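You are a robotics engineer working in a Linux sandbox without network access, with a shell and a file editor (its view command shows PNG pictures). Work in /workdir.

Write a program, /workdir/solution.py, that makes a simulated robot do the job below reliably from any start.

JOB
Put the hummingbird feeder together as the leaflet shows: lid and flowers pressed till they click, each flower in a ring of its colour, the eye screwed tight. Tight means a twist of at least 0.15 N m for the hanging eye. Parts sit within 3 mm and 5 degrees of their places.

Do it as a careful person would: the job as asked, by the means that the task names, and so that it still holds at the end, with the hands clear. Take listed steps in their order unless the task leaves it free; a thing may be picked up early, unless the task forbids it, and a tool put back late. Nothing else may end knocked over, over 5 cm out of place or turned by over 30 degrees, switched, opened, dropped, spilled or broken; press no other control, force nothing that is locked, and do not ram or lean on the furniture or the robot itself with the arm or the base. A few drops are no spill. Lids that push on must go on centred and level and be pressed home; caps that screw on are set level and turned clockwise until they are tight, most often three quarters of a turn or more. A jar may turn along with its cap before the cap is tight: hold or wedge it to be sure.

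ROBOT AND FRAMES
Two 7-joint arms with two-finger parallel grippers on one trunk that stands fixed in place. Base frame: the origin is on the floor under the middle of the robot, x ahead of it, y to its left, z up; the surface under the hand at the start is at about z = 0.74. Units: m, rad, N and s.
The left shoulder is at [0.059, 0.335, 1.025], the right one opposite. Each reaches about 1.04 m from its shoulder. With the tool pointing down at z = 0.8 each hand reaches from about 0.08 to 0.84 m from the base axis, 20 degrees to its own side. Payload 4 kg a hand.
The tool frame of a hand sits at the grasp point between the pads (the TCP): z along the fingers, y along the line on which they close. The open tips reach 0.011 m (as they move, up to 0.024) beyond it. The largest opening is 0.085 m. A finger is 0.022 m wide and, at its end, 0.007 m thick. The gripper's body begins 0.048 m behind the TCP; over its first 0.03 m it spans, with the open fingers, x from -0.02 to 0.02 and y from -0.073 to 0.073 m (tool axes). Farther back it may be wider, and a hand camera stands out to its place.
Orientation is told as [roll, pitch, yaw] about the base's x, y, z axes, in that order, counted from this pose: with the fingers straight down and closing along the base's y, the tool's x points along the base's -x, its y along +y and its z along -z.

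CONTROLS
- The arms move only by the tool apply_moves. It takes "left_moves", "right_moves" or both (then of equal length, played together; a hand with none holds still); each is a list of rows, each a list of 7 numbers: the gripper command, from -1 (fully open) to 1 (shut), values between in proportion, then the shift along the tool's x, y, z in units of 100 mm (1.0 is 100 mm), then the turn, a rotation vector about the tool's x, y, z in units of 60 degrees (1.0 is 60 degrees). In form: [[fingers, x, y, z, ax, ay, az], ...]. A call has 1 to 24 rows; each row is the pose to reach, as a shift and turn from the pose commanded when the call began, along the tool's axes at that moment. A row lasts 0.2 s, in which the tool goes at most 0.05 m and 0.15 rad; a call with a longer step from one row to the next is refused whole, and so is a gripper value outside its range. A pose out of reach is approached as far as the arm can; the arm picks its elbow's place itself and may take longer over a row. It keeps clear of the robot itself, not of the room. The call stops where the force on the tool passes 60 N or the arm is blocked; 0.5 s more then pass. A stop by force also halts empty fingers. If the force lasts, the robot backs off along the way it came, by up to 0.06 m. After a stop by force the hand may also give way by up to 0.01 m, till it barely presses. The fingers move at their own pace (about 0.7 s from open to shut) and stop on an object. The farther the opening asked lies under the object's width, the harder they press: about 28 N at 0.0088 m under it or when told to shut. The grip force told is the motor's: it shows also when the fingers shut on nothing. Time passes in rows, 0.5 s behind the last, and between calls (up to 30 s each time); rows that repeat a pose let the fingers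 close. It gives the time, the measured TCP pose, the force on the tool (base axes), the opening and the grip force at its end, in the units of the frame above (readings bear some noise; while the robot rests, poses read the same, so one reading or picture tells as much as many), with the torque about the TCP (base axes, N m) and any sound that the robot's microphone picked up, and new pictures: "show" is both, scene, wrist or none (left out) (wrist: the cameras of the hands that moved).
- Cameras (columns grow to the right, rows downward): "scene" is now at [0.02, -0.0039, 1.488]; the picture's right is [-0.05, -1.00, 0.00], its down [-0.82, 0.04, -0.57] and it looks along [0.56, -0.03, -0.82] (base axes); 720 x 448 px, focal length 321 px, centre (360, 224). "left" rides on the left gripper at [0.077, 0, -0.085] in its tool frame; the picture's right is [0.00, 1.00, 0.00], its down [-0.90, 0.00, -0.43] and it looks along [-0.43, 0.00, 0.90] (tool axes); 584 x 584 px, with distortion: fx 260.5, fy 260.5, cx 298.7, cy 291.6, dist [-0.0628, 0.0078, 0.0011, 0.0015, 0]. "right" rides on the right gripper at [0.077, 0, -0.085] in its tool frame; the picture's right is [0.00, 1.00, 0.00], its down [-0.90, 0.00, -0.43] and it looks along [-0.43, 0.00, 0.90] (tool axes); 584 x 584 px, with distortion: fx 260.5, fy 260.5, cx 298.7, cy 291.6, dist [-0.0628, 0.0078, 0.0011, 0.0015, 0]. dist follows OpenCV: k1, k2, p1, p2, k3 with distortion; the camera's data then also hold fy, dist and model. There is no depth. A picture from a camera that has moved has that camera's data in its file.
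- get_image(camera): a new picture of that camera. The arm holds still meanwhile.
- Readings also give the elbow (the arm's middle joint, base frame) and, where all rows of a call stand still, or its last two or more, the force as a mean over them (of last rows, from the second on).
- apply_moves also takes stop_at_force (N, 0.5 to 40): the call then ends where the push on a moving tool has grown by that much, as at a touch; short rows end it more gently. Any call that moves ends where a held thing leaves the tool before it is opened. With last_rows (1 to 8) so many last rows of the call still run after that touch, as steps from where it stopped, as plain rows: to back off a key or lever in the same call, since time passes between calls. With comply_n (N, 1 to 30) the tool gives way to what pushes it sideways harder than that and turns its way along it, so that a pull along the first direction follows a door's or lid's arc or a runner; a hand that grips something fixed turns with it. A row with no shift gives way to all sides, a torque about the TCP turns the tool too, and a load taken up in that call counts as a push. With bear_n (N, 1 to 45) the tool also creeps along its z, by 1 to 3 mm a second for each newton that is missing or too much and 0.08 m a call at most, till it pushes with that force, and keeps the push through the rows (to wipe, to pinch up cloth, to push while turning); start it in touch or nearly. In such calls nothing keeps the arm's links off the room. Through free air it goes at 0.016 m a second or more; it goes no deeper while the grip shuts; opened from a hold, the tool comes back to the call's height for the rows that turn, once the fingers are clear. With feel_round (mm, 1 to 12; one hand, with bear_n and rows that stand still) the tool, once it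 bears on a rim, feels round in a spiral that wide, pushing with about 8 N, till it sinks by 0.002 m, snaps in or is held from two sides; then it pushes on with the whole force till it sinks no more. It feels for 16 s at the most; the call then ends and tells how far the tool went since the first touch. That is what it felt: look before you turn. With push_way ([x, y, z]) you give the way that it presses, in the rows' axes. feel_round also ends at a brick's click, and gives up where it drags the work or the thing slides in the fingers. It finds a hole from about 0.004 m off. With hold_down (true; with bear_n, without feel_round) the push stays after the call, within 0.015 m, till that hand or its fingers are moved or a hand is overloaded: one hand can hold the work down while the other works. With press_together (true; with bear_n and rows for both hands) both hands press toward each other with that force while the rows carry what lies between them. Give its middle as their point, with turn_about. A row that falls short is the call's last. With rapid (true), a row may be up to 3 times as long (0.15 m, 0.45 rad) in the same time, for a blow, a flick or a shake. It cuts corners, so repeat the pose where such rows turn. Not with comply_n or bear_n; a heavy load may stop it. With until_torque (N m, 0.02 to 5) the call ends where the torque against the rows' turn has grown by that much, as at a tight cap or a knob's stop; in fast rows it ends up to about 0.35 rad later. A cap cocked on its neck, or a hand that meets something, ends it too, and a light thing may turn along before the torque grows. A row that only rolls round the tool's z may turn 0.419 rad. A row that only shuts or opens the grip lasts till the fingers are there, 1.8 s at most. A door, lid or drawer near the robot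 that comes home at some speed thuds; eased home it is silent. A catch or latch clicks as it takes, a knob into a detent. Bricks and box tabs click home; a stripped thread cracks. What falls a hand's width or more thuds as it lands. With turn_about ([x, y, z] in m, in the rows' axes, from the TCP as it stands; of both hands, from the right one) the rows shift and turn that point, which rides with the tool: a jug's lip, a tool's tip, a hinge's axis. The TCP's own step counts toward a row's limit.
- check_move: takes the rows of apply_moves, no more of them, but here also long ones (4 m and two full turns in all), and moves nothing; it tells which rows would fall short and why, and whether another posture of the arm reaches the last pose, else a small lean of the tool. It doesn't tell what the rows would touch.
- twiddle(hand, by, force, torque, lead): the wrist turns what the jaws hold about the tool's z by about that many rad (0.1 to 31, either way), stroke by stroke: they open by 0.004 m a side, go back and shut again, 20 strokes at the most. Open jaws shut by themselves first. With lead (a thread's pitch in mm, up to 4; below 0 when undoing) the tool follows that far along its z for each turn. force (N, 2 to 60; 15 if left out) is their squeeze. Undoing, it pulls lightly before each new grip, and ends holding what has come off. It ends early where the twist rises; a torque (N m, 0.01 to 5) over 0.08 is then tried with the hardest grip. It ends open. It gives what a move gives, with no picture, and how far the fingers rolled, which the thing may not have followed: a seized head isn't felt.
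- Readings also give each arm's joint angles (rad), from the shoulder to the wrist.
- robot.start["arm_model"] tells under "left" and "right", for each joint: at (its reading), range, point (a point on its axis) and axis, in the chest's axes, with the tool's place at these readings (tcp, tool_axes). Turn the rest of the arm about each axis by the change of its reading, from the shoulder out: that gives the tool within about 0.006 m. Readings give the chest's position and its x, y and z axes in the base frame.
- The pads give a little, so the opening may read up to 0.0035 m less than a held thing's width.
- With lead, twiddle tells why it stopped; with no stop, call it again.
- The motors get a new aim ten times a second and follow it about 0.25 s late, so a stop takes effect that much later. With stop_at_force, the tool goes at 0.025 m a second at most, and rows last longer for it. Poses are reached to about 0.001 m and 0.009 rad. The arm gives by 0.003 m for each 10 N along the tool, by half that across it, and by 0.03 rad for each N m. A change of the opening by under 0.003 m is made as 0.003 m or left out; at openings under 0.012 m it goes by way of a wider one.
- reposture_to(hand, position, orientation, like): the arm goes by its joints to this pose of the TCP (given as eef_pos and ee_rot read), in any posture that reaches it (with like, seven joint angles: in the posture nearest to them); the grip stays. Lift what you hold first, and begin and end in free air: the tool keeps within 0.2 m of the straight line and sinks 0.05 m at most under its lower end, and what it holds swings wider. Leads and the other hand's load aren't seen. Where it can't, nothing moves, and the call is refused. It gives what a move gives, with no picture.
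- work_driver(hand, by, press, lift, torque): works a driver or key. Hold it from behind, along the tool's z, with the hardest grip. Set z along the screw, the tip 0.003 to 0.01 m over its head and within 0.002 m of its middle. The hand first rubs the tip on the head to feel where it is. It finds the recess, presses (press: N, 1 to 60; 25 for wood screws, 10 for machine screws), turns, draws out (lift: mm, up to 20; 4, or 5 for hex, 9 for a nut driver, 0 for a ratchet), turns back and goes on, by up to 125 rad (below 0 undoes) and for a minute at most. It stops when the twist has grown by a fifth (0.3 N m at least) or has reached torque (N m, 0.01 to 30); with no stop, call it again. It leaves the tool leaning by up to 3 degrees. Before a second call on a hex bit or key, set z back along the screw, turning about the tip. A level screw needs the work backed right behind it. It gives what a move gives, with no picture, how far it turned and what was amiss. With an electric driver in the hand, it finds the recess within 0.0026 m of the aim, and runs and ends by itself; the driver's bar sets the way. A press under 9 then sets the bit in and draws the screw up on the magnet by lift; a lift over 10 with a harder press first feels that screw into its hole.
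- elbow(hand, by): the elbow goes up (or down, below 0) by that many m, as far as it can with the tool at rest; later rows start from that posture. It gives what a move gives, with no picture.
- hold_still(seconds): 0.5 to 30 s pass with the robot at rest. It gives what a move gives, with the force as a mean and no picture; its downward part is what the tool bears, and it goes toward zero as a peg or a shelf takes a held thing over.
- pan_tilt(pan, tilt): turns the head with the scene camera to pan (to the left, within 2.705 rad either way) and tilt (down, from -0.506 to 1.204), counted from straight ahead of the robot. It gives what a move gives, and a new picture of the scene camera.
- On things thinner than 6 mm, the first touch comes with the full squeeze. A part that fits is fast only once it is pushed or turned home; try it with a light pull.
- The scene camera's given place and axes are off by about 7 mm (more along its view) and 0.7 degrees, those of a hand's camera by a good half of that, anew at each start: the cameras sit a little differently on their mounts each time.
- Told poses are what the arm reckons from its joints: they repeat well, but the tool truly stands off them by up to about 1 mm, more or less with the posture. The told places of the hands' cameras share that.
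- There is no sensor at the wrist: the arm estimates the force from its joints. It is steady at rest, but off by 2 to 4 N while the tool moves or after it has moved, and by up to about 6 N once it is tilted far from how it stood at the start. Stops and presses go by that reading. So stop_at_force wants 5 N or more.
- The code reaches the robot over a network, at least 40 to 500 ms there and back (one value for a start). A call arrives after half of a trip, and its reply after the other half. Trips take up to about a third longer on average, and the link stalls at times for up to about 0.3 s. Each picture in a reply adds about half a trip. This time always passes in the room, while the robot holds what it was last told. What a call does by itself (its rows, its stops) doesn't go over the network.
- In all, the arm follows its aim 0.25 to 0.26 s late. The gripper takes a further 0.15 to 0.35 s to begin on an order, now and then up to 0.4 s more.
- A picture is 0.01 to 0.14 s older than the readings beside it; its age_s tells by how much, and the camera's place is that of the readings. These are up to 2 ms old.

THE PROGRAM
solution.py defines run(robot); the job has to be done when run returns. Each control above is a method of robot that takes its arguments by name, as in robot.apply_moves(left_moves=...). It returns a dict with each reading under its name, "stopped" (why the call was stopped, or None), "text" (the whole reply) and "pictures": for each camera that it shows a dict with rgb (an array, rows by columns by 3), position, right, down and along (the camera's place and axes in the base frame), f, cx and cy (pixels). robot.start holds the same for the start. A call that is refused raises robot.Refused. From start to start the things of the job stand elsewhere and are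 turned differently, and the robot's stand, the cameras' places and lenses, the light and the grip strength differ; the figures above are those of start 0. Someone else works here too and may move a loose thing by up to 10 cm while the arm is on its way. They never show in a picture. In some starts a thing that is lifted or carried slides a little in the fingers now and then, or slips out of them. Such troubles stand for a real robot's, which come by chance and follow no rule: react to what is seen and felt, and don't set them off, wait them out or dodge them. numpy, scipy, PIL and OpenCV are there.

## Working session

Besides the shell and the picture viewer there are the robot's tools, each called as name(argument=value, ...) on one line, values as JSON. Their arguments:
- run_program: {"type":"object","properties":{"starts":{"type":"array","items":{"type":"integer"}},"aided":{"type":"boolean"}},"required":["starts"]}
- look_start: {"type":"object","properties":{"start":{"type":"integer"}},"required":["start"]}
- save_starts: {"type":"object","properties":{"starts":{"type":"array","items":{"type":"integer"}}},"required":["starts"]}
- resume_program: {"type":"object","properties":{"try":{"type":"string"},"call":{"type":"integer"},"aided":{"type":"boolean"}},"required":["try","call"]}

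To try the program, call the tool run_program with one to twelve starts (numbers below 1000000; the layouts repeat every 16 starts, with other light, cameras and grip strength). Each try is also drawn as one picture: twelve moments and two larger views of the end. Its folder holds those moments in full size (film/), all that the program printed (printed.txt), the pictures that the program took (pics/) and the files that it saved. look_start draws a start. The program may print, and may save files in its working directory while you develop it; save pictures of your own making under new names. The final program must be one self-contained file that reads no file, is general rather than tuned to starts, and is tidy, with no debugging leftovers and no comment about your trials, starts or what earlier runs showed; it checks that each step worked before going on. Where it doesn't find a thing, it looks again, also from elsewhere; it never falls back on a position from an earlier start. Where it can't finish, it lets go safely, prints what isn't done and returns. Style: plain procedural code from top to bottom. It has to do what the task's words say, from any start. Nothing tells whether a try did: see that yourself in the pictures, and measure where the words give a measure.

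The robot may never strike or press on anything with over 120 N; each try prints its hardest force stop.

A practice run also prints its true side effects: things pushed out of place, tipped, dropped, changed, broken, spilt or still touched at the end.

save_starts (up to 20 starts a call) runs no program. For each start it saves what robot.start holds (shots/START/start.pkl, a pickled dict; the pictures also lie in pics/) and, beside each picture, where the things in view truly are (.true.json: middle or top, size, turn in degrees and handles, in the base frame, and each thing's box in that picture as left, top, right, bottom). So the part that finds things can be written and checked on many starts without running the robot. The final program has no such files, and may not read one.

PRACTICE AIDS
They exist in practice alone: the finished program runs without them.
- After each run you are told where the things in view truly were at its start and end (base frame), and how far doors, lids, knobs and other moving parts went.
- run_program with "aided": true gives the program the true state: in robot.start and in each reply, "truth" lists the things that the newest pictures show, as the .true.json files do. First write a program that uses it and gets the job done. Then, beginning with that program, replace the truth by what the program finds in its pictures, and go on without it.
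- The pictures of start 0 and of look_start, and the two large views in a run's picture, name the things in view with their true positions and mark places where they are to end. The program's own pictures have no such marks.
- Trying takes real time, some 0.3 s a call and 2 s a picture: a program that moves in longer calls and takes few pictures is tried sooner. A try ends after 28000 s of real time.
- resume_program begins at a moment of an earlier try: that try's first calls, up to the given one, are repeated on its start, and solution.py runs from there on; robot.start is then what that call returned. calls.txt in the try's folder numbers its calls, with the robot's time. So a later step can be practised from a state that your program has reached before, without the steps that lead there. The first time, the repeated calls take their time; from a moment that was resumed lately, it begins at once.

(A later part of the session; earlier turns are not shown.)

```bash
cd /workdir; cat src/30_arms.py src/40_pictures.py
```

```text
# ---------------------------------------------------------------- arms

def shoulder(hand):
    return np.array([0.059, 0.335 * SIDE[hand], 1.025])


def outward(hand, point):
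    return bearing_of(point - shoulder(hand))


def shoulder_to_wrist(hand, pose):
    return apply(pose, [0, 0, -WRIST_TO_TCP]) - shoulder(hand)


def nearer_hand(point):
    return "left" if point[1] > -0.02 else "right"


def zyz_angles(rotations):
    return np.stack([np.arctan2(rotations[:, 1, 2], rotations[:, 0, 2]),
                     np.arccos(np.clip(rotations[:, 2, 2], -1, 1)),
                     np.arctan2(rotations[:, 2, 1], -rotations[:, 2, 0])], axis=1)


def postures(hand, pose):
    """Joint angles that reach the pose, for several swings of the elbow, with a cost for each: infinite where the
    pose is out of reach. The wrist always bends the same way, since it can't be flipped over with a load."""
    swings = np.radians([5, 15, 25, 35, 45, 55])
    line = shoulder_to_wrist(hand, pose)
    span = norm(line)
    if not 0.27 < span < REACH:
        return np.zeros((len(swings), 7)), np.full(len(swings), np.inf)
    along = line / span
    across = np.cross(UP, along) / norm(along[:2])
    to_elbow = (UPPER_ARM ** 2 - FOREARM ** 2 + span ** 2) / (2 * span)
    bulge = np.outer(np.cos(swings), np.cross(along, across)) + np.outer(np.sin(swings), SIDE[hand] * across)
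    elbows = to_elbow * along + np.sqrt(UPPER_ARM ** 2 - to_elbow ** 2) * bulge
    upper, fore, hinge = elbows / UPPER_ARM, (line - elbows) / FOREARM, np.cross(bulge, along)
    at_shoulder = zyz_angles(np.stack([np.cross(hinge, upper), hinge, upper], axis=2))
    at_elbow = np.arccos(np.sum(upper * fore, axis=1))
    at_wrist = zyz_angles(np.stack([np.cross(hinge, fore), hinge, fore], axis=1) @ pose[:3, :3] * [-1, -1, 1])
    side = SIDE[hand]
    joints = np.column_stack([at_shoulder, at_elbow, at_wrist]) * [-side, 1, side, 1, side, 1, side]
    spare = (JOINT_LIMITS - np.abs(joints)).min(axis=1)
    off_trunk = norm((shoulder(hand) + np.linspace(elbows, line, 4))[..., :2], axis=2).min(axis=0)
    cost = (np.maximum(0.7 - spare, 0) * 4 + np.maximum(0.6 - joints[:, 5], 0) * 3 + np.abs(swings - 0.4) * 0.5
            + max(span - 0.66, 0) * 15 + np.maximum(0.28 - off_trunk, 0) * 25 + max(-0.45 - side * line[1], 0) * 15)
    return joints, np.where((spare > 0.15) & (off_trunk > 0.18), cost, np.inf)


def lifted(hand, pose):
    """The pose at travelling height, drawn in or pushed out as far as the arm needs there."""
    pose = shifted(pose, max(TRAVEL_Z - pose[2, 3], 0) * UP)
    line = shoulder_to_wrist(hand, pose)
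    level = np.sqrt(np.clip(line @ line, 0.32 ** 2, 0.68 ** 2) - line[2] ** 2)
    return shifted(pose, (level - norm(line[:2])) * heading(bearing_of(line)))


def best_posture(hand, poses):
    """The cost of passing through the poses in one posture, and that posture's joint angles at the first."""
    joints, costs = zip(*(postures(hand, pose) for pose in poses))
    total = np.mean(costs, axis=0) + 0.3 * np.ptp(joints, axis=0).max(axis=1) ** 2
    return total.min(), joints[0][total.argmin()]


def effort(hand, *poses):
    """The cost of coming down from travelling height through the poses; infinite if the arm can't."""
    return best_posture(hand, [lifted(hand, poses[0]), *poses])[0]


def pose_of(hand):
    pose = frame(bot.reply[hand + "_eef_pos"])
    pose[:3, :3] = Rotation.from_euler("xyz", bot.reply[hand + "_ee_rot"]).as_matrix() @ TOOL_DOWN
    return pose


def width_of(hand):
    return bot.reply[hand + "_gripper_width"]


def call(control, **arguments):
    bot.reply = getattr(bot.robot, control)(**arguments)
    bot.sounds += str(bot.reply.get("heard", ""))
    return bot.reply


def play(hand, steps, **options):
    """Plays rows given as (shift, rotation vector) in the tool's axes. Returns why they stopped, if they did."""
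    fingers = 1 - 2 * bot.opening[hand] / FULL_OPENING
    rows = [[float(v) for v in (fingers, *(shift * 10), *(turn / np.radians(60)))] for shift, turn in steps]
    return call("apply_moves", **{hand + "_moves": rows}, **options)["stopped"]


def rest(hand, rows=1, **options):
    return play(hand, [(np.zeros(3), np.zeros(3))] * rows, **options)


def move(hand, target, step=0.04, swing=0.14, **options):
    """Moves the tool in a straight line. Returns why it stopped early, if it did."""
    while True:
        way = inv(bot.aim[hand]) @ target
        shift, turn = way[:3, 3], rotvec_of(way)
        count = int(max(norm(shift) / step, norm(turn) / swing)) + 1
        shares = np.minimum(np.arange(1, min(count + 1, 24) + 1) / count, 1)
        stopped = play(hand, [(shift * share, turn * share) for share in shares], **options)
        aim = bot.aim[hand] @ frame(shift * shares[-1], turn * shares[-1])
        gap = inv(aim) @ pose_of(hand)
        # Rows count from the commanded pose, which isn't told: it is tracked, and drawn toward the measured one.
        astray = stopped or norm(gap[:3, 3]) > 0.003 or norm(rotvec_of(gap)) > 0.03
        bot.aim[hand] = pose_of(hand) if astray else aim @ frame(gap[:3, 3] / 4, rotvec_of(gap) / 4)
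        if stopped or shares[-1] == 1:
            return stopped


def off_by(hand, target):
    gap = inv(target) @ pose_of(hand)
    return max(norm(gap[:3, 3]), 0.05 * norm(rotvec_of(gap)))


def go(hand, target, tolerance=0.004, **options):
    """Moves through free air, and makes sure that the tool has arrived."""
    for _ in range(3):
        if move(hand, target, **options):
            raise Trouble(f"the {hand} hand was stopped: {bot.reply['stopped']}")
        if off_by(hand, target) < tolerance:
            return
    if off_by(hand, target) > 0.004:
        raise Trouble(f"the {hand} hand fell short")


def set_opening(hand, opening):
    if bot.opening[hand] != min(opening, FULL_OPENING):
        bot.opening[hand] = min(opening, FULL_OPENING)
        rest(hand, 2)


def rise(hand):
    """Goes straight up until clear of everything on the table, then on to travelling height."""
    here = pose_of(hand)
    if here[2, 3] < 0.9:
        move(hand, shifted(here, (0.91 - here[2, 3]) * UP))
    if here[2, 3] < TRAVEL_Z - 0.01:
        move(hand, lifted(hand, here))


def swing_to(hand, poses):
    """Brings the arm over the first of the poses, in a posture that suits them all. Returns whether it found a way."""
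    via = lifted(hand, poses[0])
    cost, joints = best_posture(hand, [via, *poses])
    if not np.isfinite(cost):
        return False
    rise(hand)
    orientation = Rotation.from_matrix(via[:3, :3] @ TOOL_DOWN).as_euler("xyz")
    try:
        call("reposture_to", hand=hand, position=via[:3, 3].tolist(), orientation=orientation.tolist(),
             like=joints.tolist())
    except bot.robot.Refused:
        return False
    bot.aim[hand] = pose_of(hand)
    if bot.reply["stopped"]:
        raise Trouble(f"the {hand} hand was stopped: {bot.reply['stopped']}")
    return True


def park(hand):
    place = tool_pose([0.3, 0.42 * SIDE[hand], 1.05], 0.35 * SIDE[hand], 0)
    if off_by(hand, place) > 0.02:
        swing_to(hand, [place])
        go(hand, place)


def travel_easiest(hand, ways, alone=True):
    """Of several ways, each an extra cost and a list of poses, takes the easiest that the arm finds, as far as its
    first pose, which lies above the things on the table. Returns that way's poses."""
    if alone:
        park(OTHER[hand])
    ways = sorted(ways, key=lambda way: way[0] + effort(hand, *way[1]))[:4]
    for _ in range(2):
        for _, poses in ways:
            if swing_to(hand, poses):
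                go(hand, poses[0])
                return poses
        park(hand)
    raise Trouble(f"the {hand} arm finds no way there")


def travel(hand, *poses, alone=True):
    travel_easiest(hand, [(0, poses)], alone)


# ---------------------------------------------------------------- pictures

def view_from(picture, mount, hidden):
    """A picture with its camera. Colours are put on a scale that spreads out the highlights and the shadows;
    a fourth channel is 0 where the convex pieces in `hidden` cover the picture."""
    told = frame(picture["position"])
    told[:3, :3] = Rotation.from_matrix(np.column_stack([picture[k] for k in ("right", "down", "along")])).as_matrix()
    view = SimpleNamespace(told=told, pose=told @ mount, dist=picture["dist"],
                           focal=np.array([picture["f"], picture["fy"]]),
                           middle=np.array([picture["cx"], picture["cy"]]))
    rgb = cv2.GaussianBlur(picture["rgb"].astype(np.float32), (0, 0), 0.6)
    free = np.ones(rgb.shape[:2], np.uint8)
    for piece in hidden:
        cv2.fillConvexPoly(free, cv2.convexHull(project(view, piece).astype(np.int32)), 0)
    view.image = np.dstack([np.log((rgb + 10) / (290 - rgb)), cv2.erode(free, np.ones((13, 13)))]).astype(np.float32)
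    return view


def unmasked(view):
    return SimpleNamespace(**{**vars(view), "image": np.maximum(view.image, np.float32([-9, -9, -9, 1]))})


def look(hand):
    tool = pose_of(hand)
    hidden = [apply(tool, box) for box in box_points(hand_boxes(width_of(hand))[:7], 3)]
    if bot.held[hand]:
        hidden += [apply(tool @ bot.held[hand].pose, piece) for piece in SHAPES[bot.held[hand].kind]]
    return view_from(bot.robot.get_image(camera=hand)["pictures"][hand], bot.mount[hand], hidden)


def project(view, points):
    local = apply(inv(view.pose), points)
    depth = np.maximum(local[..., 2], 0.3 * norm(local, axis=-1))
    x, y = local[..., 0] / depth, local[..., 1] / depth
    k1, k2, p1, p2, k3 = view.dist
    r2 = x * x + y * y
    radial = 1 + r2 * (k1 + r2 * (k2 + r2 * k3))
    bent = [x * radial + 2 * p1 * x * y + p2 * (r2 + 2 * x * x), y * radial + 2 * p2 * x * y + p1 * (r2 + 2 * y * y)]
    return np.stack(bent, axis=-1) * view.focal + view.middle


def sample(image, pixels):
    flat = pixels.astype(np.float32).reshape(-1, pixels.shape[-2], 2)
    return cv2.remap(image, flat, None, cv2.INTER_LINEAR).reshape(*pixels.shape[:-1], -1)


def grid(middle, count, pitch):
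    """A level square of points around the middle, x along the columns and y along the rows."""
    steps = np.arange(-count, count + 1) * pitch
    return middle + np.stack(np.meshgrid(steps, steps, [0.0]), axis=-1)[:, :, 0]


def on_level(view, points, level):
    """Where the camera's lines of sight through the points meet that height."""
    eye = view.pose[:3, 3]
    return eye + (points - eye) * ((level - eye[2]) / (points[..., 2:] - eye[2]))


def tones(view, middle, count, pitch):
    """The picture as seen from above on a level, with maps from 0 to 1 of the parts' colours.
    Colours are judged against those of the table top nearby, which evens out light and exposure."""
    below = grid(np.append(view.pose[:2, 3], TABLE), 30, 0.008)
    table = sample(view.image, project(view, below)).reshape(-1, 4)
    table = table[(table[:, 3] > 0.9) & (table[:, 0] < table[:, 1] - 0.05)]
    if len(table) < 100:
        raise Trouble("the table top isn't in view")
    points = grid(middle, count, pitch)
    image = sample(view.image, project(view, points))
    seen = image[..., 3] > 0.99
    red, light, blue = np.moveaxis(image[..., :3] - np.median(table[:, :3], axis=0), 2, 0)
    warm, yellow = red - light, light - blue
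    hue = yellow - 0.7 * warm
    plain = (seen & (np.abs(warm) < 0.2) & (np.abs(yellow) < 0.25) & (np.abs(light + 0.2) < 0.9)).astype(np.float32)
    box = (int(0.08 / pitch),) * 2
    light = light - cv2.blur(light * plain, box) / (cv2.blur(plain, box) + 0.02)

    def ramp(value, threshold, width):
        return np.clip((value - threshold) / width + 0.5, 0, 1) * seen

    bright = ramp(light, 0.55, 0.4) * ramp(-warm, -0.8, 0.2)
    return {"points": points, "seen": seen.astype(np.float32), "table": plain, "hue": hue, "light": light,
            "red": ramp(warm - 0.7 * yellow, 0.75, 0.4),
            "yellow": ramp(hue, 0.2, 0.2),
            "white": bright * ramp(-yellow, -0.18, 0.15),
            "bright": np.maximum(bright, ramp(hue, 0.2, 0.2)),
            "dark": ramp(-light, 0.45, 0.7) * ramp(-warm, -0.75, 0.2),
            "black": ramp(1.5 * warm - light, 0.95, 0.5) * ramp(-warm, -0.6, 0.2) * ramp(-yellow, -0.25, 0.15)}


def ring_mean(values, seen, inner, outer):
    """For each pixel, the mean of the values that are seen in a ring round it; radii in pixels."""
    radius = norm(grid(np.zeros(3), int(outer), 1.0), axis=2)
    ring = ((inner <= radius) & (radius <= outer)).astype(np.float32)
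    total, count = (cv2.filter2D(image, -1, ring / ring.sum(), borderType=cv2.BORDER_CONSTANT)
                    for image in (values, seen))
    return total / np.maximum(count, 0.65)


def spot_large(view, kind):
    """The place of the dish, lid or perch on the table, and how clearly it shows: about 1 at best."""
    tone, height, inner, outer = LARGE[kind]
    pitch = 0.002
    maps = tones(view, np.append(view.pose[:2, 3], TABLE + height), 190, pitch)
    score = ring_mean(maps[tone], maps["seen"], inner / pitch, outer / pitch)
    score -= ring_mean(maps[tone], maps["seen"], outer / pitch + 2, outer / pitch + 6)
    best = np.unravel_index(score.argmax(), score.shape)
    return maps["points"][best] - height * UP, score[best]


def spot_small(view):
    """The flowers, spacers, moats and eyes that the picture seems to show, as (kind, rough middle)."""
    pitch = 0.001
    maps = tones(view, np.append(view.pose[:2, 3], TABLE + 0.016), 300, pitch)
    found = []
    for tone, thinnest in (("bright", 3), ("yellow", 3), ("white", 7), ("black", 7), ("red", 7)):
        mask = cv2.morphologyEx((maps[tone] > 0.5).astype(np.uint8), cv2.MORPH_OPEN,
                                cv2.getStructuringElement(cv2.MORPH_ELLIPSE, (thinnest, thinnest)))
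        for outline in cv2.findContours(mask, cv2.RETR_LIST, cv2.CHAIN_APPROX_NONE)[0]:
            (column, row), radius = cv2.minEnclosingCircle(outline)
            area = -cv2.contourArea(outline, oriented=True)
            if not 4 < radius < 42 or area < 1.1 * radius ** 2:
                continue
            around = np.array([column, row]) + (radius + 5) * heading(np.linspace(0, 2 * np.pi, 36))[None, :, :2]
            outside = {name: sample(maps[name], around).mean() for name in ("seen", "table", "red", "white")}
            within = cv2.fillPoly(np.zeros_like(mask), [outline], 1) > 0
            inside = {name: maps[name][within].mean() for name in ("hue", "dark")}
            kind = small_kind(tone, radius, area, inside, outside)
            if kind and outside["seen"] > 0.85:
                found.append((kind, maps["points"][int(row), int(column)]))
    return found


def small_kind(tone, radius, area, inside, outside):
    """What a patch of colour may be, from its size in mm and from what lies in it and round it."""
    if tone == "red":
        return "moat" if radius > 24 and outside["table"] > 0.4 else None
    if tone == "black":
        return "spacer" if radius < 27 and outside["table"] > 0.6 else None
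    if outside["white"] > 0.4 or area < 330 or inside["hue"] < -0.55:
        return None
    if radius > 18 and inside["dark"] > 0.1 and inside["hue"] > 0:
        return "eye" if radius < 32 else None
    return flower_of(inside["hue"]) if radius < 23 else None


def flower_of(hue):
    return "yellow flower" if hue > -0.07 else "white flower"


def round_centre(view, guess, inner, outer, search):
    """The common centre of the round edges between two radii, on the level of the guess, whatever their colours.
    Also tells for what share of the way round the clearest of them shows."""
    pixel = norm(guess - view.pose[:3, 3]) / view.focal[0]
    pitch = pixel / 2
    count = int((outer + search) / pitch) + 12
    flat = sample(view.image, project(view, grid(guess, count, pitch)))
    radii = np.arange(inner, outer + pixel / 2, 0.8 * pixel)
    spokes = radii[:, None, None] * heading(np.linspace(0, 2 * np.pi, 40, endpoint=False))[:, :2] / pitch
    centre = np.zeros(3)
    for steps, step in ((int(search / pixel) + 1, pixel), (3, pixel / 3), (3, pixel / 9)):
        centres = grid(centre, steps, step).reshape(-1, 3)
        rings = sample(flat, (count + centres[:, None, None, :2] / pitch + spokes).reshape(len(centres), -1, 2))
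        rings = rings.reshape(len(centres), len(radii), -1, 4)
        slopes = np.diff(rings[..., :3], axis=1) * (np.minimum(rings[:, 1:, :, 3:], rings[:, :-1, :, 3:]) > 0.99)
        slopes /= np.sqrt(np.einsum("...c,...c", slopes, slopes)[..., None] + 0.25 ** 2)
        agreement = np.sum(slopes.mean(axis=2) ** 2, axis=2)
        best = agreement.sum(axis=1).argmax()
        centre = centres[best]
    return guess + centre, np.sqrt(agreement[best].max())
```

```bash
cd /workdir; cat src/45_measuring.py src/50_finding.py
```

```text
# ---------------------------------------------------------------- measuring

def misses(pose, sightings):
    """By how many pixels a part in that pose misses its sightings, each a (view, point on the part, pixel)."""
    return np.array([project(view, apply(pose, point)) - pixel for view, point, pixel in sightings])


def adjusted(pose, sightings, leeway):
    """The pose that best explains the sightings, given how far it may shift along and turn about x, y and z."""
    def errors(shares):
        return np.append(misses(nudged(pose, shares * leeway), sightings), 0.3 * shares)

    return nudged(pose, least_squares(errors, np.zeros(6), loss="soft_l1", f_scale=0.5).x * leeway)


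def sighting(view, pose, mark, offset=(0, 0, 0), search=0.005):
    """A round mark of a part that is roughly in that pose, and how clearly it shows."""
    height, inner, outer = mark
    point = offset + height * UP
    centre, clarity = round_centre(view, apply(pose, point), inner, outer, search)
    return (view, point, project(view, centre)), clarity


def rough_lid(view, level):
    """The pose of a level lid at that height, up to a sixth of a turn, from the pattern of its rings or flowers."""
    pitch = 0.002
    maps = tones(view, np.append(view.pose[:2, 3], level + RING[0]), 140, pitch)
    red, seen = maps["red"], maps["seen"]
    ports = np.minimum(ring_mean(seen - red, seen, 2, 4.5), ring_mean(red, seen, 8, 10))
    best, pose = 0, None
    for turn in np.arange(0, SIXTH, 0.035):
        pattern = np.zeros((61, 61), np.float32)
        columns, rows, _ = np.rint(30 + ports_of(frame(rotvec=turn * UP), 0) / pitch).astype(int).T
        pattern[rows, columns] = 1
        score = cv2.filter2D(ports, -1, pattern, borderType=cv2.BORDER_CONSTANT)
        if score.max() > best:
            best, pose = score.max(), frame(maps["points"].reshape(-1, 3)[score.argmax()] - RING[0] * UP, turn * UP)
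    if best < 2:
        raise Trouble("the lid isn't in view")
    return pose


def is_covered(view, top):
    """Whether a flower's head seems to lie round that point: it is bright farther out than a ring of the lid is."""
    circles = top + np.array([0.0075, 0.011, 0.02])[:, None, None] * heading(ALL_ROUND)
    inner, edge, outer = sample(view.image, project(view, circles))[..., 1]
    return np.mean(edge > (np.percentile(inner, 80) + np.percentile(outer, 30)) / 2) > 0.5


def port_sightings(view, lid):
    """For each port that shows: the sighting of its ring, or of the dot of the flower that sits in it."""
    found = {}
    for port, offset in enumerate(ports_of(np.eye(4), 0)):
        foot = offset + (FLOWER["seat"] - PARTS["lid"].seat) * UP
        seen, clarity = sighting(view, lid, RING, offset)
        if clarity < 0.8 and is_covered(view, apply(lid, foot + DOT[0] * UP)):
            seen, clarity = sighting(view, lid, DOT, foot)
        if clarity > 0.68:
            found[port] = seen
    return found


def measure_lid(views, level, leeway):
    """The lid's pose with its x toward a yellow ring, and for each port that shows whether a flower sits in it."""
    lid = rough_lid(views[0], level)
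    for _ in range(2):
        ports = [pair for view in views for pair in port_sightings(view, lid).items()]
        if len(ports) < 3:
            raise Trouble("too few of the lid's ports are in view")
        lid = adjusted(lid, [seen for _, seen in ports], leeway)
    ports = [(port, seen) for port, seen in ports if norm(misses(lid, [seen])) < 2]
    hues, filled = ([], []), {}
    for port, (view, point, _) in ports:
        colours = sample(view.image, project(view, apply(lid, point + 0.008 * heading(ALL_ROUND)))[None])[0]
        hues[port % 2].append(np.median(colours[:, 1] - colours[:, 2]))
        filled[port] = point[2] > RING[0]
    if len(filled) < 3 or not all(hues):
        raise Trouble("too few of the lid's ports are in view")
    first = int(np.mean(hues[1]) > np.mean(hues[0]))
    return lid @ frame(rotvec=first * SIXTH * UP), {(port - first) % 6: full for port, full in filled.items()}


def measure_feeder(*views):
    """Brings what is known of the feeder up to date. Returns, for each port that shows, whether it is filled."""
    lid, filled = measure_lid(views, TABLE + PARTS["lid"].seat, np.array([0.02, 0.02, 0, 0, 0, 0.3]))
    thirds = int(np.rint(bearing_of((inv(lid) @ bot.feeder)[:3, 0]) / THIRD))
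    bot.feeder = lid @ frame(rotvec=thirds * THIRD * UP)
    return {(port - 2 * thirds) % 6: full for port, full in filled.items()}


def measure_dish(view):
    place, clarity = spot_large(view, "dish")
    if clarity < 0.4:
        raise Trouble("the dish isn't in view")
    height, inner, outer = DISH_RIM
    return frame(round_centre(view, place + height * UP, inner, outer, 0.006)[0] - height * UP)


def measure_round(views, kind, pose, leeway):
    """The pose of an upright part from the round edges on its top; None if they don't show in every view."""
    seen, clarities = zip(*(sighting(view, pose, PARTS[kind].mark, search=0.008) for view in views))
    pose = adjusted(pose, seen, leeway)
    return pose if min(clarities) > 0.5 and np.abs(misses(pose, seen)).max() < 2.5 else None


def spoke_bearing(view, perch):
    """The bearing of one of the three spokes of the perch."""
    angles = np.radians(np.arange(0, 360, 0.5))
    along = np.linspace(0.032, 0.088, 15)[:, None, None] * heading(angles) + perch[:3, 3] + 0.003 * UP
    on, left, right = (sample(view.image, project(view, along + side * heading(angles + np.pi / 2)))
                       for side in (0, 0.004, -0.004))
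    seen = np.minimum(np.minimum(left, right), on)[..., 3] > 0.99
    ridge = np.minimum(norm((on - left)[..., :3], axis=2), norm((on - right)[..., :3], axis=2)) * seen
    score = np.minimum(ridge, 0.8).reshape(len(along), 3, -1).mean(axis=(0, 1))
    near = score.argmax() + np.arange(-8, 9)
    return np.radians(0.5) * np.average(near, weights=np.maximum(score[near % len(score)] - score.max() / 2, 0))


def silhouette(view, points, kind, pose):
    """The part in that pose as the view would show it, drawn on a level grid of points."""
    canvas = np.zeros(points.shape[:2], np.float32)
    corner, pitch = points[0, 0], points[0, 1, 0] - points[0, 0, 0]
    for piece in SHAPES[kind]:
        pixels = (on_level(view, apply(pose, piece), corner[2]) - corner)[:, :2] / pitch
        cv2.fillConvexPoly(canvas, cv2.convexHull(np.rint(pixels * 16).astype(np.int32)), 1.0, shift=4)
    return canvas


def likeness(evidence, kind, pose, search=0):
    """How well the part's silhouettes match the evidence of the views, at shifts of up to so many pixels."""
    size = 0.012 + np.ptp(np.vstack(SHAPES[kind]), axis=0).max() * 0.6
    total = 0
    for view, points, shown in evidence:
        corner, pitch = points[0, 0], points[0, 1, 0] - points[0, 0, 0]
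        half = int(size / pitch)
        middle = (on_level(view, middle_of(kind, pose), corner[2]) - corner)[:2] / pitch
        column, row = np.clip(np.rint(middle), half + search, len(points) - half - search - 1).astype(int)
        drawn = silhouette(view, points[row - half:row + half + 1, column - half:column + half + 1], kind, pose)
        half += search
        total += cv2.matchTemplate(shown[row - half:row + half + 1, column - half:column + half + 1], drawn,
                                   cv2.TM_CCOEFF_NORMED)
    return total / len(evidence)


def evidence_of(views, kind, place, pitch):
    """For each view: a level grid round the place, and how much each point of it looks like the part."""
    maps = [tones(view, place, int(0.095 / pitch), pitch) for view in views]
    return [(view, tone["points"], np.float32(tone[PARTS[kind].tone] + (tone["seen"] - tone["table"]) / 2))
            for view, tone in zip(views, maps)]


def refined(evidence, kind, pose, leeway):
    """The pose nearby whose silhouettes match best, and how well: 1 at best."""
    steps = np.diag(leeway)[np.flatnonzero(leeway)]
    best = minimize(lambda shares: -likeness(evidence, kind, nudged(pose, shares @ steps)).max(), np.zeros(len(steps)),
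                    method="Nelder-Mead", options={"initial_simplex": np.eye(len(steps) + 1, len(steps)),
                                                   "xatol": 0.05, "fatol": 0.002, "maxfev": 150})
    return nudged(pose, best.x @ steps), -best.fun


def match_small(views, kind, place):
    """How a small part near the place rests, if it is of that kind: its pose and how well that matches.
    A part that stands upright has to show the round mark on its top."""
    pitch, search = 0.001, 24
    rough = evidence_of(views, kind, np.append(place[:2], TABLE + 0.016), pitch)
    fine = evidence_of(views, kind, np.append(place[:2], TABLE + 0.016), pitch / 2)
    fits = []
    for tilt in PARTS[kind].rests:
        round_only = tilt % 180 == 0 and kind != "eye"
        starts = []
        for turn, level in product([0] if round_only else ALL_ROUND, TABLE + np.array([0, 0.012, 0.024, 0.036])):
            pose = resting(kind, np.append(place[:2], level), np.radians(tilt), turn)
            score = likeness(rough, kind, pose, search)
            row, column = np.unravel_index(score.argmax(), score.shape)
            starts.append((score.max(), shifted(pose, pitch * np.array([column - search, row - search, 0]))))
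        leeway = np.array([0.002, 0.002, 0.004, 0, 0, 0 if round_only else 0.12])
        pose, score = refined(fine, kind, max(starts, key=lambda start: start[0])[1], leeway)
        if tilt == 0 and PARTS[kind].mark:
            marked = measure_round(views, kind, pose, np.array([0.02, 0.02, 0.02, 0, 0, 0]))
            if marked is not None and marked[2, 3] > TABLE - 0.0035:
                pose, score = marked, likeness(fine, kind, marked).max() + 0.08
            else:
                score -= 0.08
        above = points_of(kind, pose)[:, 2].min() - TABLE
        if above < 0.003 and (tilt > 0 or not PARTS[kind].mark):
            pose, score = refined(fine, kind, shifted(pose, -above * UP), leeway * [1, 1, 0, 1, 1, 1])
        fits.append((pose, score - 0.03 * (above > 0.007)))
    return max(fits, key=lambda fit: fit[1])


# ---------------------------------------------------------------- finding the parts

def calibrate(hand, lid):
    """Works out how the hand's camera truly sits on its mount, from pictures of the lid taken from all round."""
    middle, views, sightings, first = lid[:3, 3], [], [], None
    for turn, lean, higher, back, left in ((-1.4, 0.68, 0, 0.1, 0), (-1.4, 0.1, 0, -0.04, 0), (-0.5, 0.3, 0.13, 0, 0.1),
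                                           (0, 0.68, 0, 0, 0), (0, 0.68, 0, 0.1, -0.1), (0.5, 0.3, 0.13, 0.1, 0),
                                           (1.4, 0.1, 0, -0.04, 0), (1.4, 0.68, 0, 0.1, 0)):
        ways = [(6 * abs(off), [camera_over(middle, LOOKING_Z + higher,
                                            tool_pose(middle, outward(hand, middle) + turn + off, lean), back, left)])
                for off in np.arange(-1.2, 1.3, 0.3)]
        if min(effort(hand, *poses) for _, poses in ways) < 8:
            travel_easiest(hand, ways)
            set_opening(hand, FULL_OPENING)
            views.append(look(hand))
            own = rough_lid(views[-1], middle[2])
            first = own if first is None else first
            own = own @ frame(rotvec=np.rint(bearing_of((inv(own) @ first)[:3, 0]) / SIXTH) * SIXTH * UP)
            sightings += port_sightings(views[-1], own).values()
    if len(sightings) < 20:
        raise Trouble(f"the {hand} camera saw too little of the lid")
    leeway = np.array([0.02, 0.02, 0.001, 0.005, 0.005, 0.1] + 3 * [0.005] + 3 * [0.006])

    def errors(shares):
        change = shares * leeway
        for view in views:
            view.pose = view.told @ frame(change[6:9], change[9:])
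        return np.append(misses(nudged(first, change[:6]), sightings), 0.5 * shares)

    shares = least_squares(errors, np.zeros(12), loss="soft_l1", f_scale=0.7).x
    if np.percentile(np.abs(errors(shares)), 90) > 1.3:
        raise Trouble(f"the lid didn't lie still for the {hand} camera")
    bot.mount[hand] = frame(*(shares * leeway)[6:].reshape(2, 3))
    bot.calibrated.append(hand)


def family(kind):
    return "bright" if kind in FLOWERS + ("eye",) else kind


def is_spurious(view, kind, place):
    """Whether a small thing that seems to be there is in truth a piece of the feeder or of a large part."""
    if "lid" not in bot.to_do:
        on_lid = on_level(view, place, bot.feeder[2, 3] + 0.02)
        if norm((on_lid - bot.feeder[:3, 3])[:2]) < 0.03 or norm((ports_of(bot.feeder, 0) - on_lid)[:, :2], axis=1).min() < 0.013:
            return True
    return any(apart(thing.pose, frame(place)) < LARGE[thing.kind][3] + 0.008
               for thing in bot.things if thing.kind in LARGE and (thing.kind != "perch" or kind == "spacer"))


def note(view):
    """Adds the small parts that the picture shows to those known. The view from most nearly above counts."""
    for kind, place in spot_small(view):
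        if kind not in bot.to_do or is_spurious(view, kind, place):
            continue
        seen = SimpleNamespace(kind=kind, pose=resting(kind, np.append(place[:2], TABLE)),
                               doubt=apart(view.pose, frame(place)))
        twins = [thing for thing in bot.things
                 if family(thing.kind) == family(kind) and norm((middle_of(thing.kind, thing.pose) - place)[:2]) < 0.028]
        if all(seen.doubt < twin.doubt for twin in twins):
            bot.things = [thing for thing in bot.things if not any(thing is twin for twin in twins)] + [seen]


def survey(wide=False):
    """Looks over the table from above, and notes afresh where the loose parts are."""
    spots = [(0.42, -0.2), (0.64, -0.2), (0.64, 0.1), (0.64, 0.36), (0.42, 0.36), (0.42, 0.1)]
    if wide:
        spots = [(0.3, -0.1), (0.36, -0.4), (0.66, -0.42), (0.53, -0.1), (0.72, -0.1),
                 (0.72, 0.22), (0.66, 0.48), (0.36, 0.48), (0.53, 0.22), (0.3, 0.22)]
    views = []
    for spot in spots:
        point = np.append(spot, TABLE)
        hand = nearer_hand(point)
        ways = [(abs(turn), [camera_over(point, TABLE + 0.36, tool_pose(point, turn, 0.35))]) for turn in (0, -1, 1)]
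        travel_easiest(hand, ways)
        set_opening(hand, FULL_OPENING)
        views.append(look(hand))
    bot.things = []
    if "lid" not in bot.to_do:
        check_on_feeder(views)
    for kind in LARGE:
        place, clarity = max((spot_large(view, kind) for view in views), key=lambda spot: spot[1])
        if clarity > 0.3 and (kind in bot.to_do or kind == "dish" and "lid" in bot.to_do):
            bot.things.append(SimpleNamespace(kind=kind, pose=frame(place), doubt=0))
    for view in views:
        note(view)
    bot.surveyed = True


def check_on_feeder(views):
    """Follows the feeder roughly, should it no longer stand where it did."""
    view = max(views, key=lambda view: spot_large(view, "lid")[1])
    place = on_level(view, spot_large(view, "lid")[0] + RING[0] * UP, bot.feeder[2, 3] + RING[0])
    if apart(frame(place), bot.feeder) > 0.02:
        bot.feeder = shifted(bot.feeder, (place - bot.feeder[:3, 3]) * [1, 1, 0])


def close_views(hand, point):
    """Two close pictures of the point: from straight above, and at a slant."""
    ways = []
    for turn, lean, slant in product(np.arange(-1.2, 1.3, 0.4), (0.45, FULL_LEAN),
                                     ((0.14, 0), (0.06, 0.13), (0.06, -0.13))):
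        pose = tool_pose(point, outward(hand, point) + turn, lean)
        ways.append((abs(turn) + lean + 5 * abs(slant[1]),
                     [camera_over(point, LOOKING_Z, pose, *slant), camera_over(point, LOOKING_Z, pose)]))
    _, above = travel_easiest(hand, ways)
    set_opening(hand, FULL_OPENING)
    view = look(hand)
    go(hand, above)
    return look(hand), view


def examine_large(views, thing):
    """The pose of the dish, lid or perch; None if it isn't under the camera, and then its place is corrected."""
    place, clarity = spot_large(views[0], thing.kind)
    if clarity < 0.3:
        raise Trouble(f"the {thing.kind} isn't where it was")
    thing.pose = frame(place)
    if apart(thing.pose, views[0].pose) > 0.025:
        return None
    if thing.kind == "dish":
        return measure_dish(views[0])
    if thing.kind == "lid":
        return measure_lid(views, TABLE, np.array([0.02, 0.02, 0.02, 0.05, 0.05, 0.3]))[0]
    pose = measure_round(views, "perch", thing.pose, np.array([0.02, 0.02, 0.02, 0, 0, 0]))
    if pose is None:
        raise Trouble("the perch's hub doesn't show")
    return pose @ frame(rotvec=spoke_bearing(views[0], pose) * UP)


def examine_small(views, thing):
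    """The pose of a small part, whose kind may be corrected; None if no part is there."""
    kinds = [kind for kind in dict.fromkeys(bot.to_do) if family(kind) == family(thing.kind)]
    fits = [(*match_small(views, kind, middle_of(thing.kind, thing.pose)), kind) for kind in kinds]
    pose, score, kind = max(fits, key=lambda fit: fit[1])
    if score < 0.72:
        return None
    if kind in FLOWERS:
        head = tones(views[0], apply(pose, 0.0185 * UP), 45, 0.001)
        radius = norm(head["points"] - head["points"][45, 45], axis=2)
        kind = flower_of(np.median(head["hue"][radius < 0.008]))
        has_hole = head["light"][radius < 0.004].min() < np.median(head["light"][radius < 0.009]) - 0.8
        if tilt_of(pose) > 3 and has_hole:
            return None
    thing.kind = kind
    return pose


def examine(thing):
    """Measures a loose part from close by. Returns whether it is there."""
    for _ in range(3):
        middle = middle_of(thing.kind, thing.pose)
        hand = nearer_hand(middle)
        views = close_views(hand if hand in bot.calibrated else OTHER[hand], middle)
        pose = (examine_large if thing.kind in LARGE else examine_small)(views, thing)
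        if pose is not None or thing.kind not in LARGE:
            break
    if pose is None:
        bot.things = [other for other in bot.things if other is not thing]
    else:
        above = points_of(thing.kind, pose)[:, 2].min() - TABLE
        thing.pose, thing.doubt = shifted(pose, -above * (abs(above) < 0.0025) * UP), 0
    note(views[0])
    return pose is not None


def find(kind):
    """A loose part of that kind, measured from close by. Where none is known, the table is searched again."""
    tried = []
    for search in ("known", "near", "wide"):
        if search != "known":
            survey(wide=search == "wide")
        while True:
            likely = [thing for thing in bot.things
                      if (thing.kind == kind or search == "wide" and family(thing.kind) == family(kind))
                      and all(apart(thing.pose, pose) > 0.025 for pose in tried)
                      and norm(thing.pose[:2, 3] - shoulder(nearer_hand(thing.pose[:3, 3]))[:2]) < 0.88]
            if not likely:
                break
            middle = np.median([thing.pose[:3, 3] for thing in bot.things] + [bot.feeder[:3, 3]], axis=0)
            thing = min(likely, key=lambda thing: apart(thing.pose, frame(middle)) + (thing.kind != kind))
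            tried.append(thing.pose)
            if examine(thing) and thing.kind == kind:
                return thing
    raise Trouble(f"no {kind} is to be seen")
```

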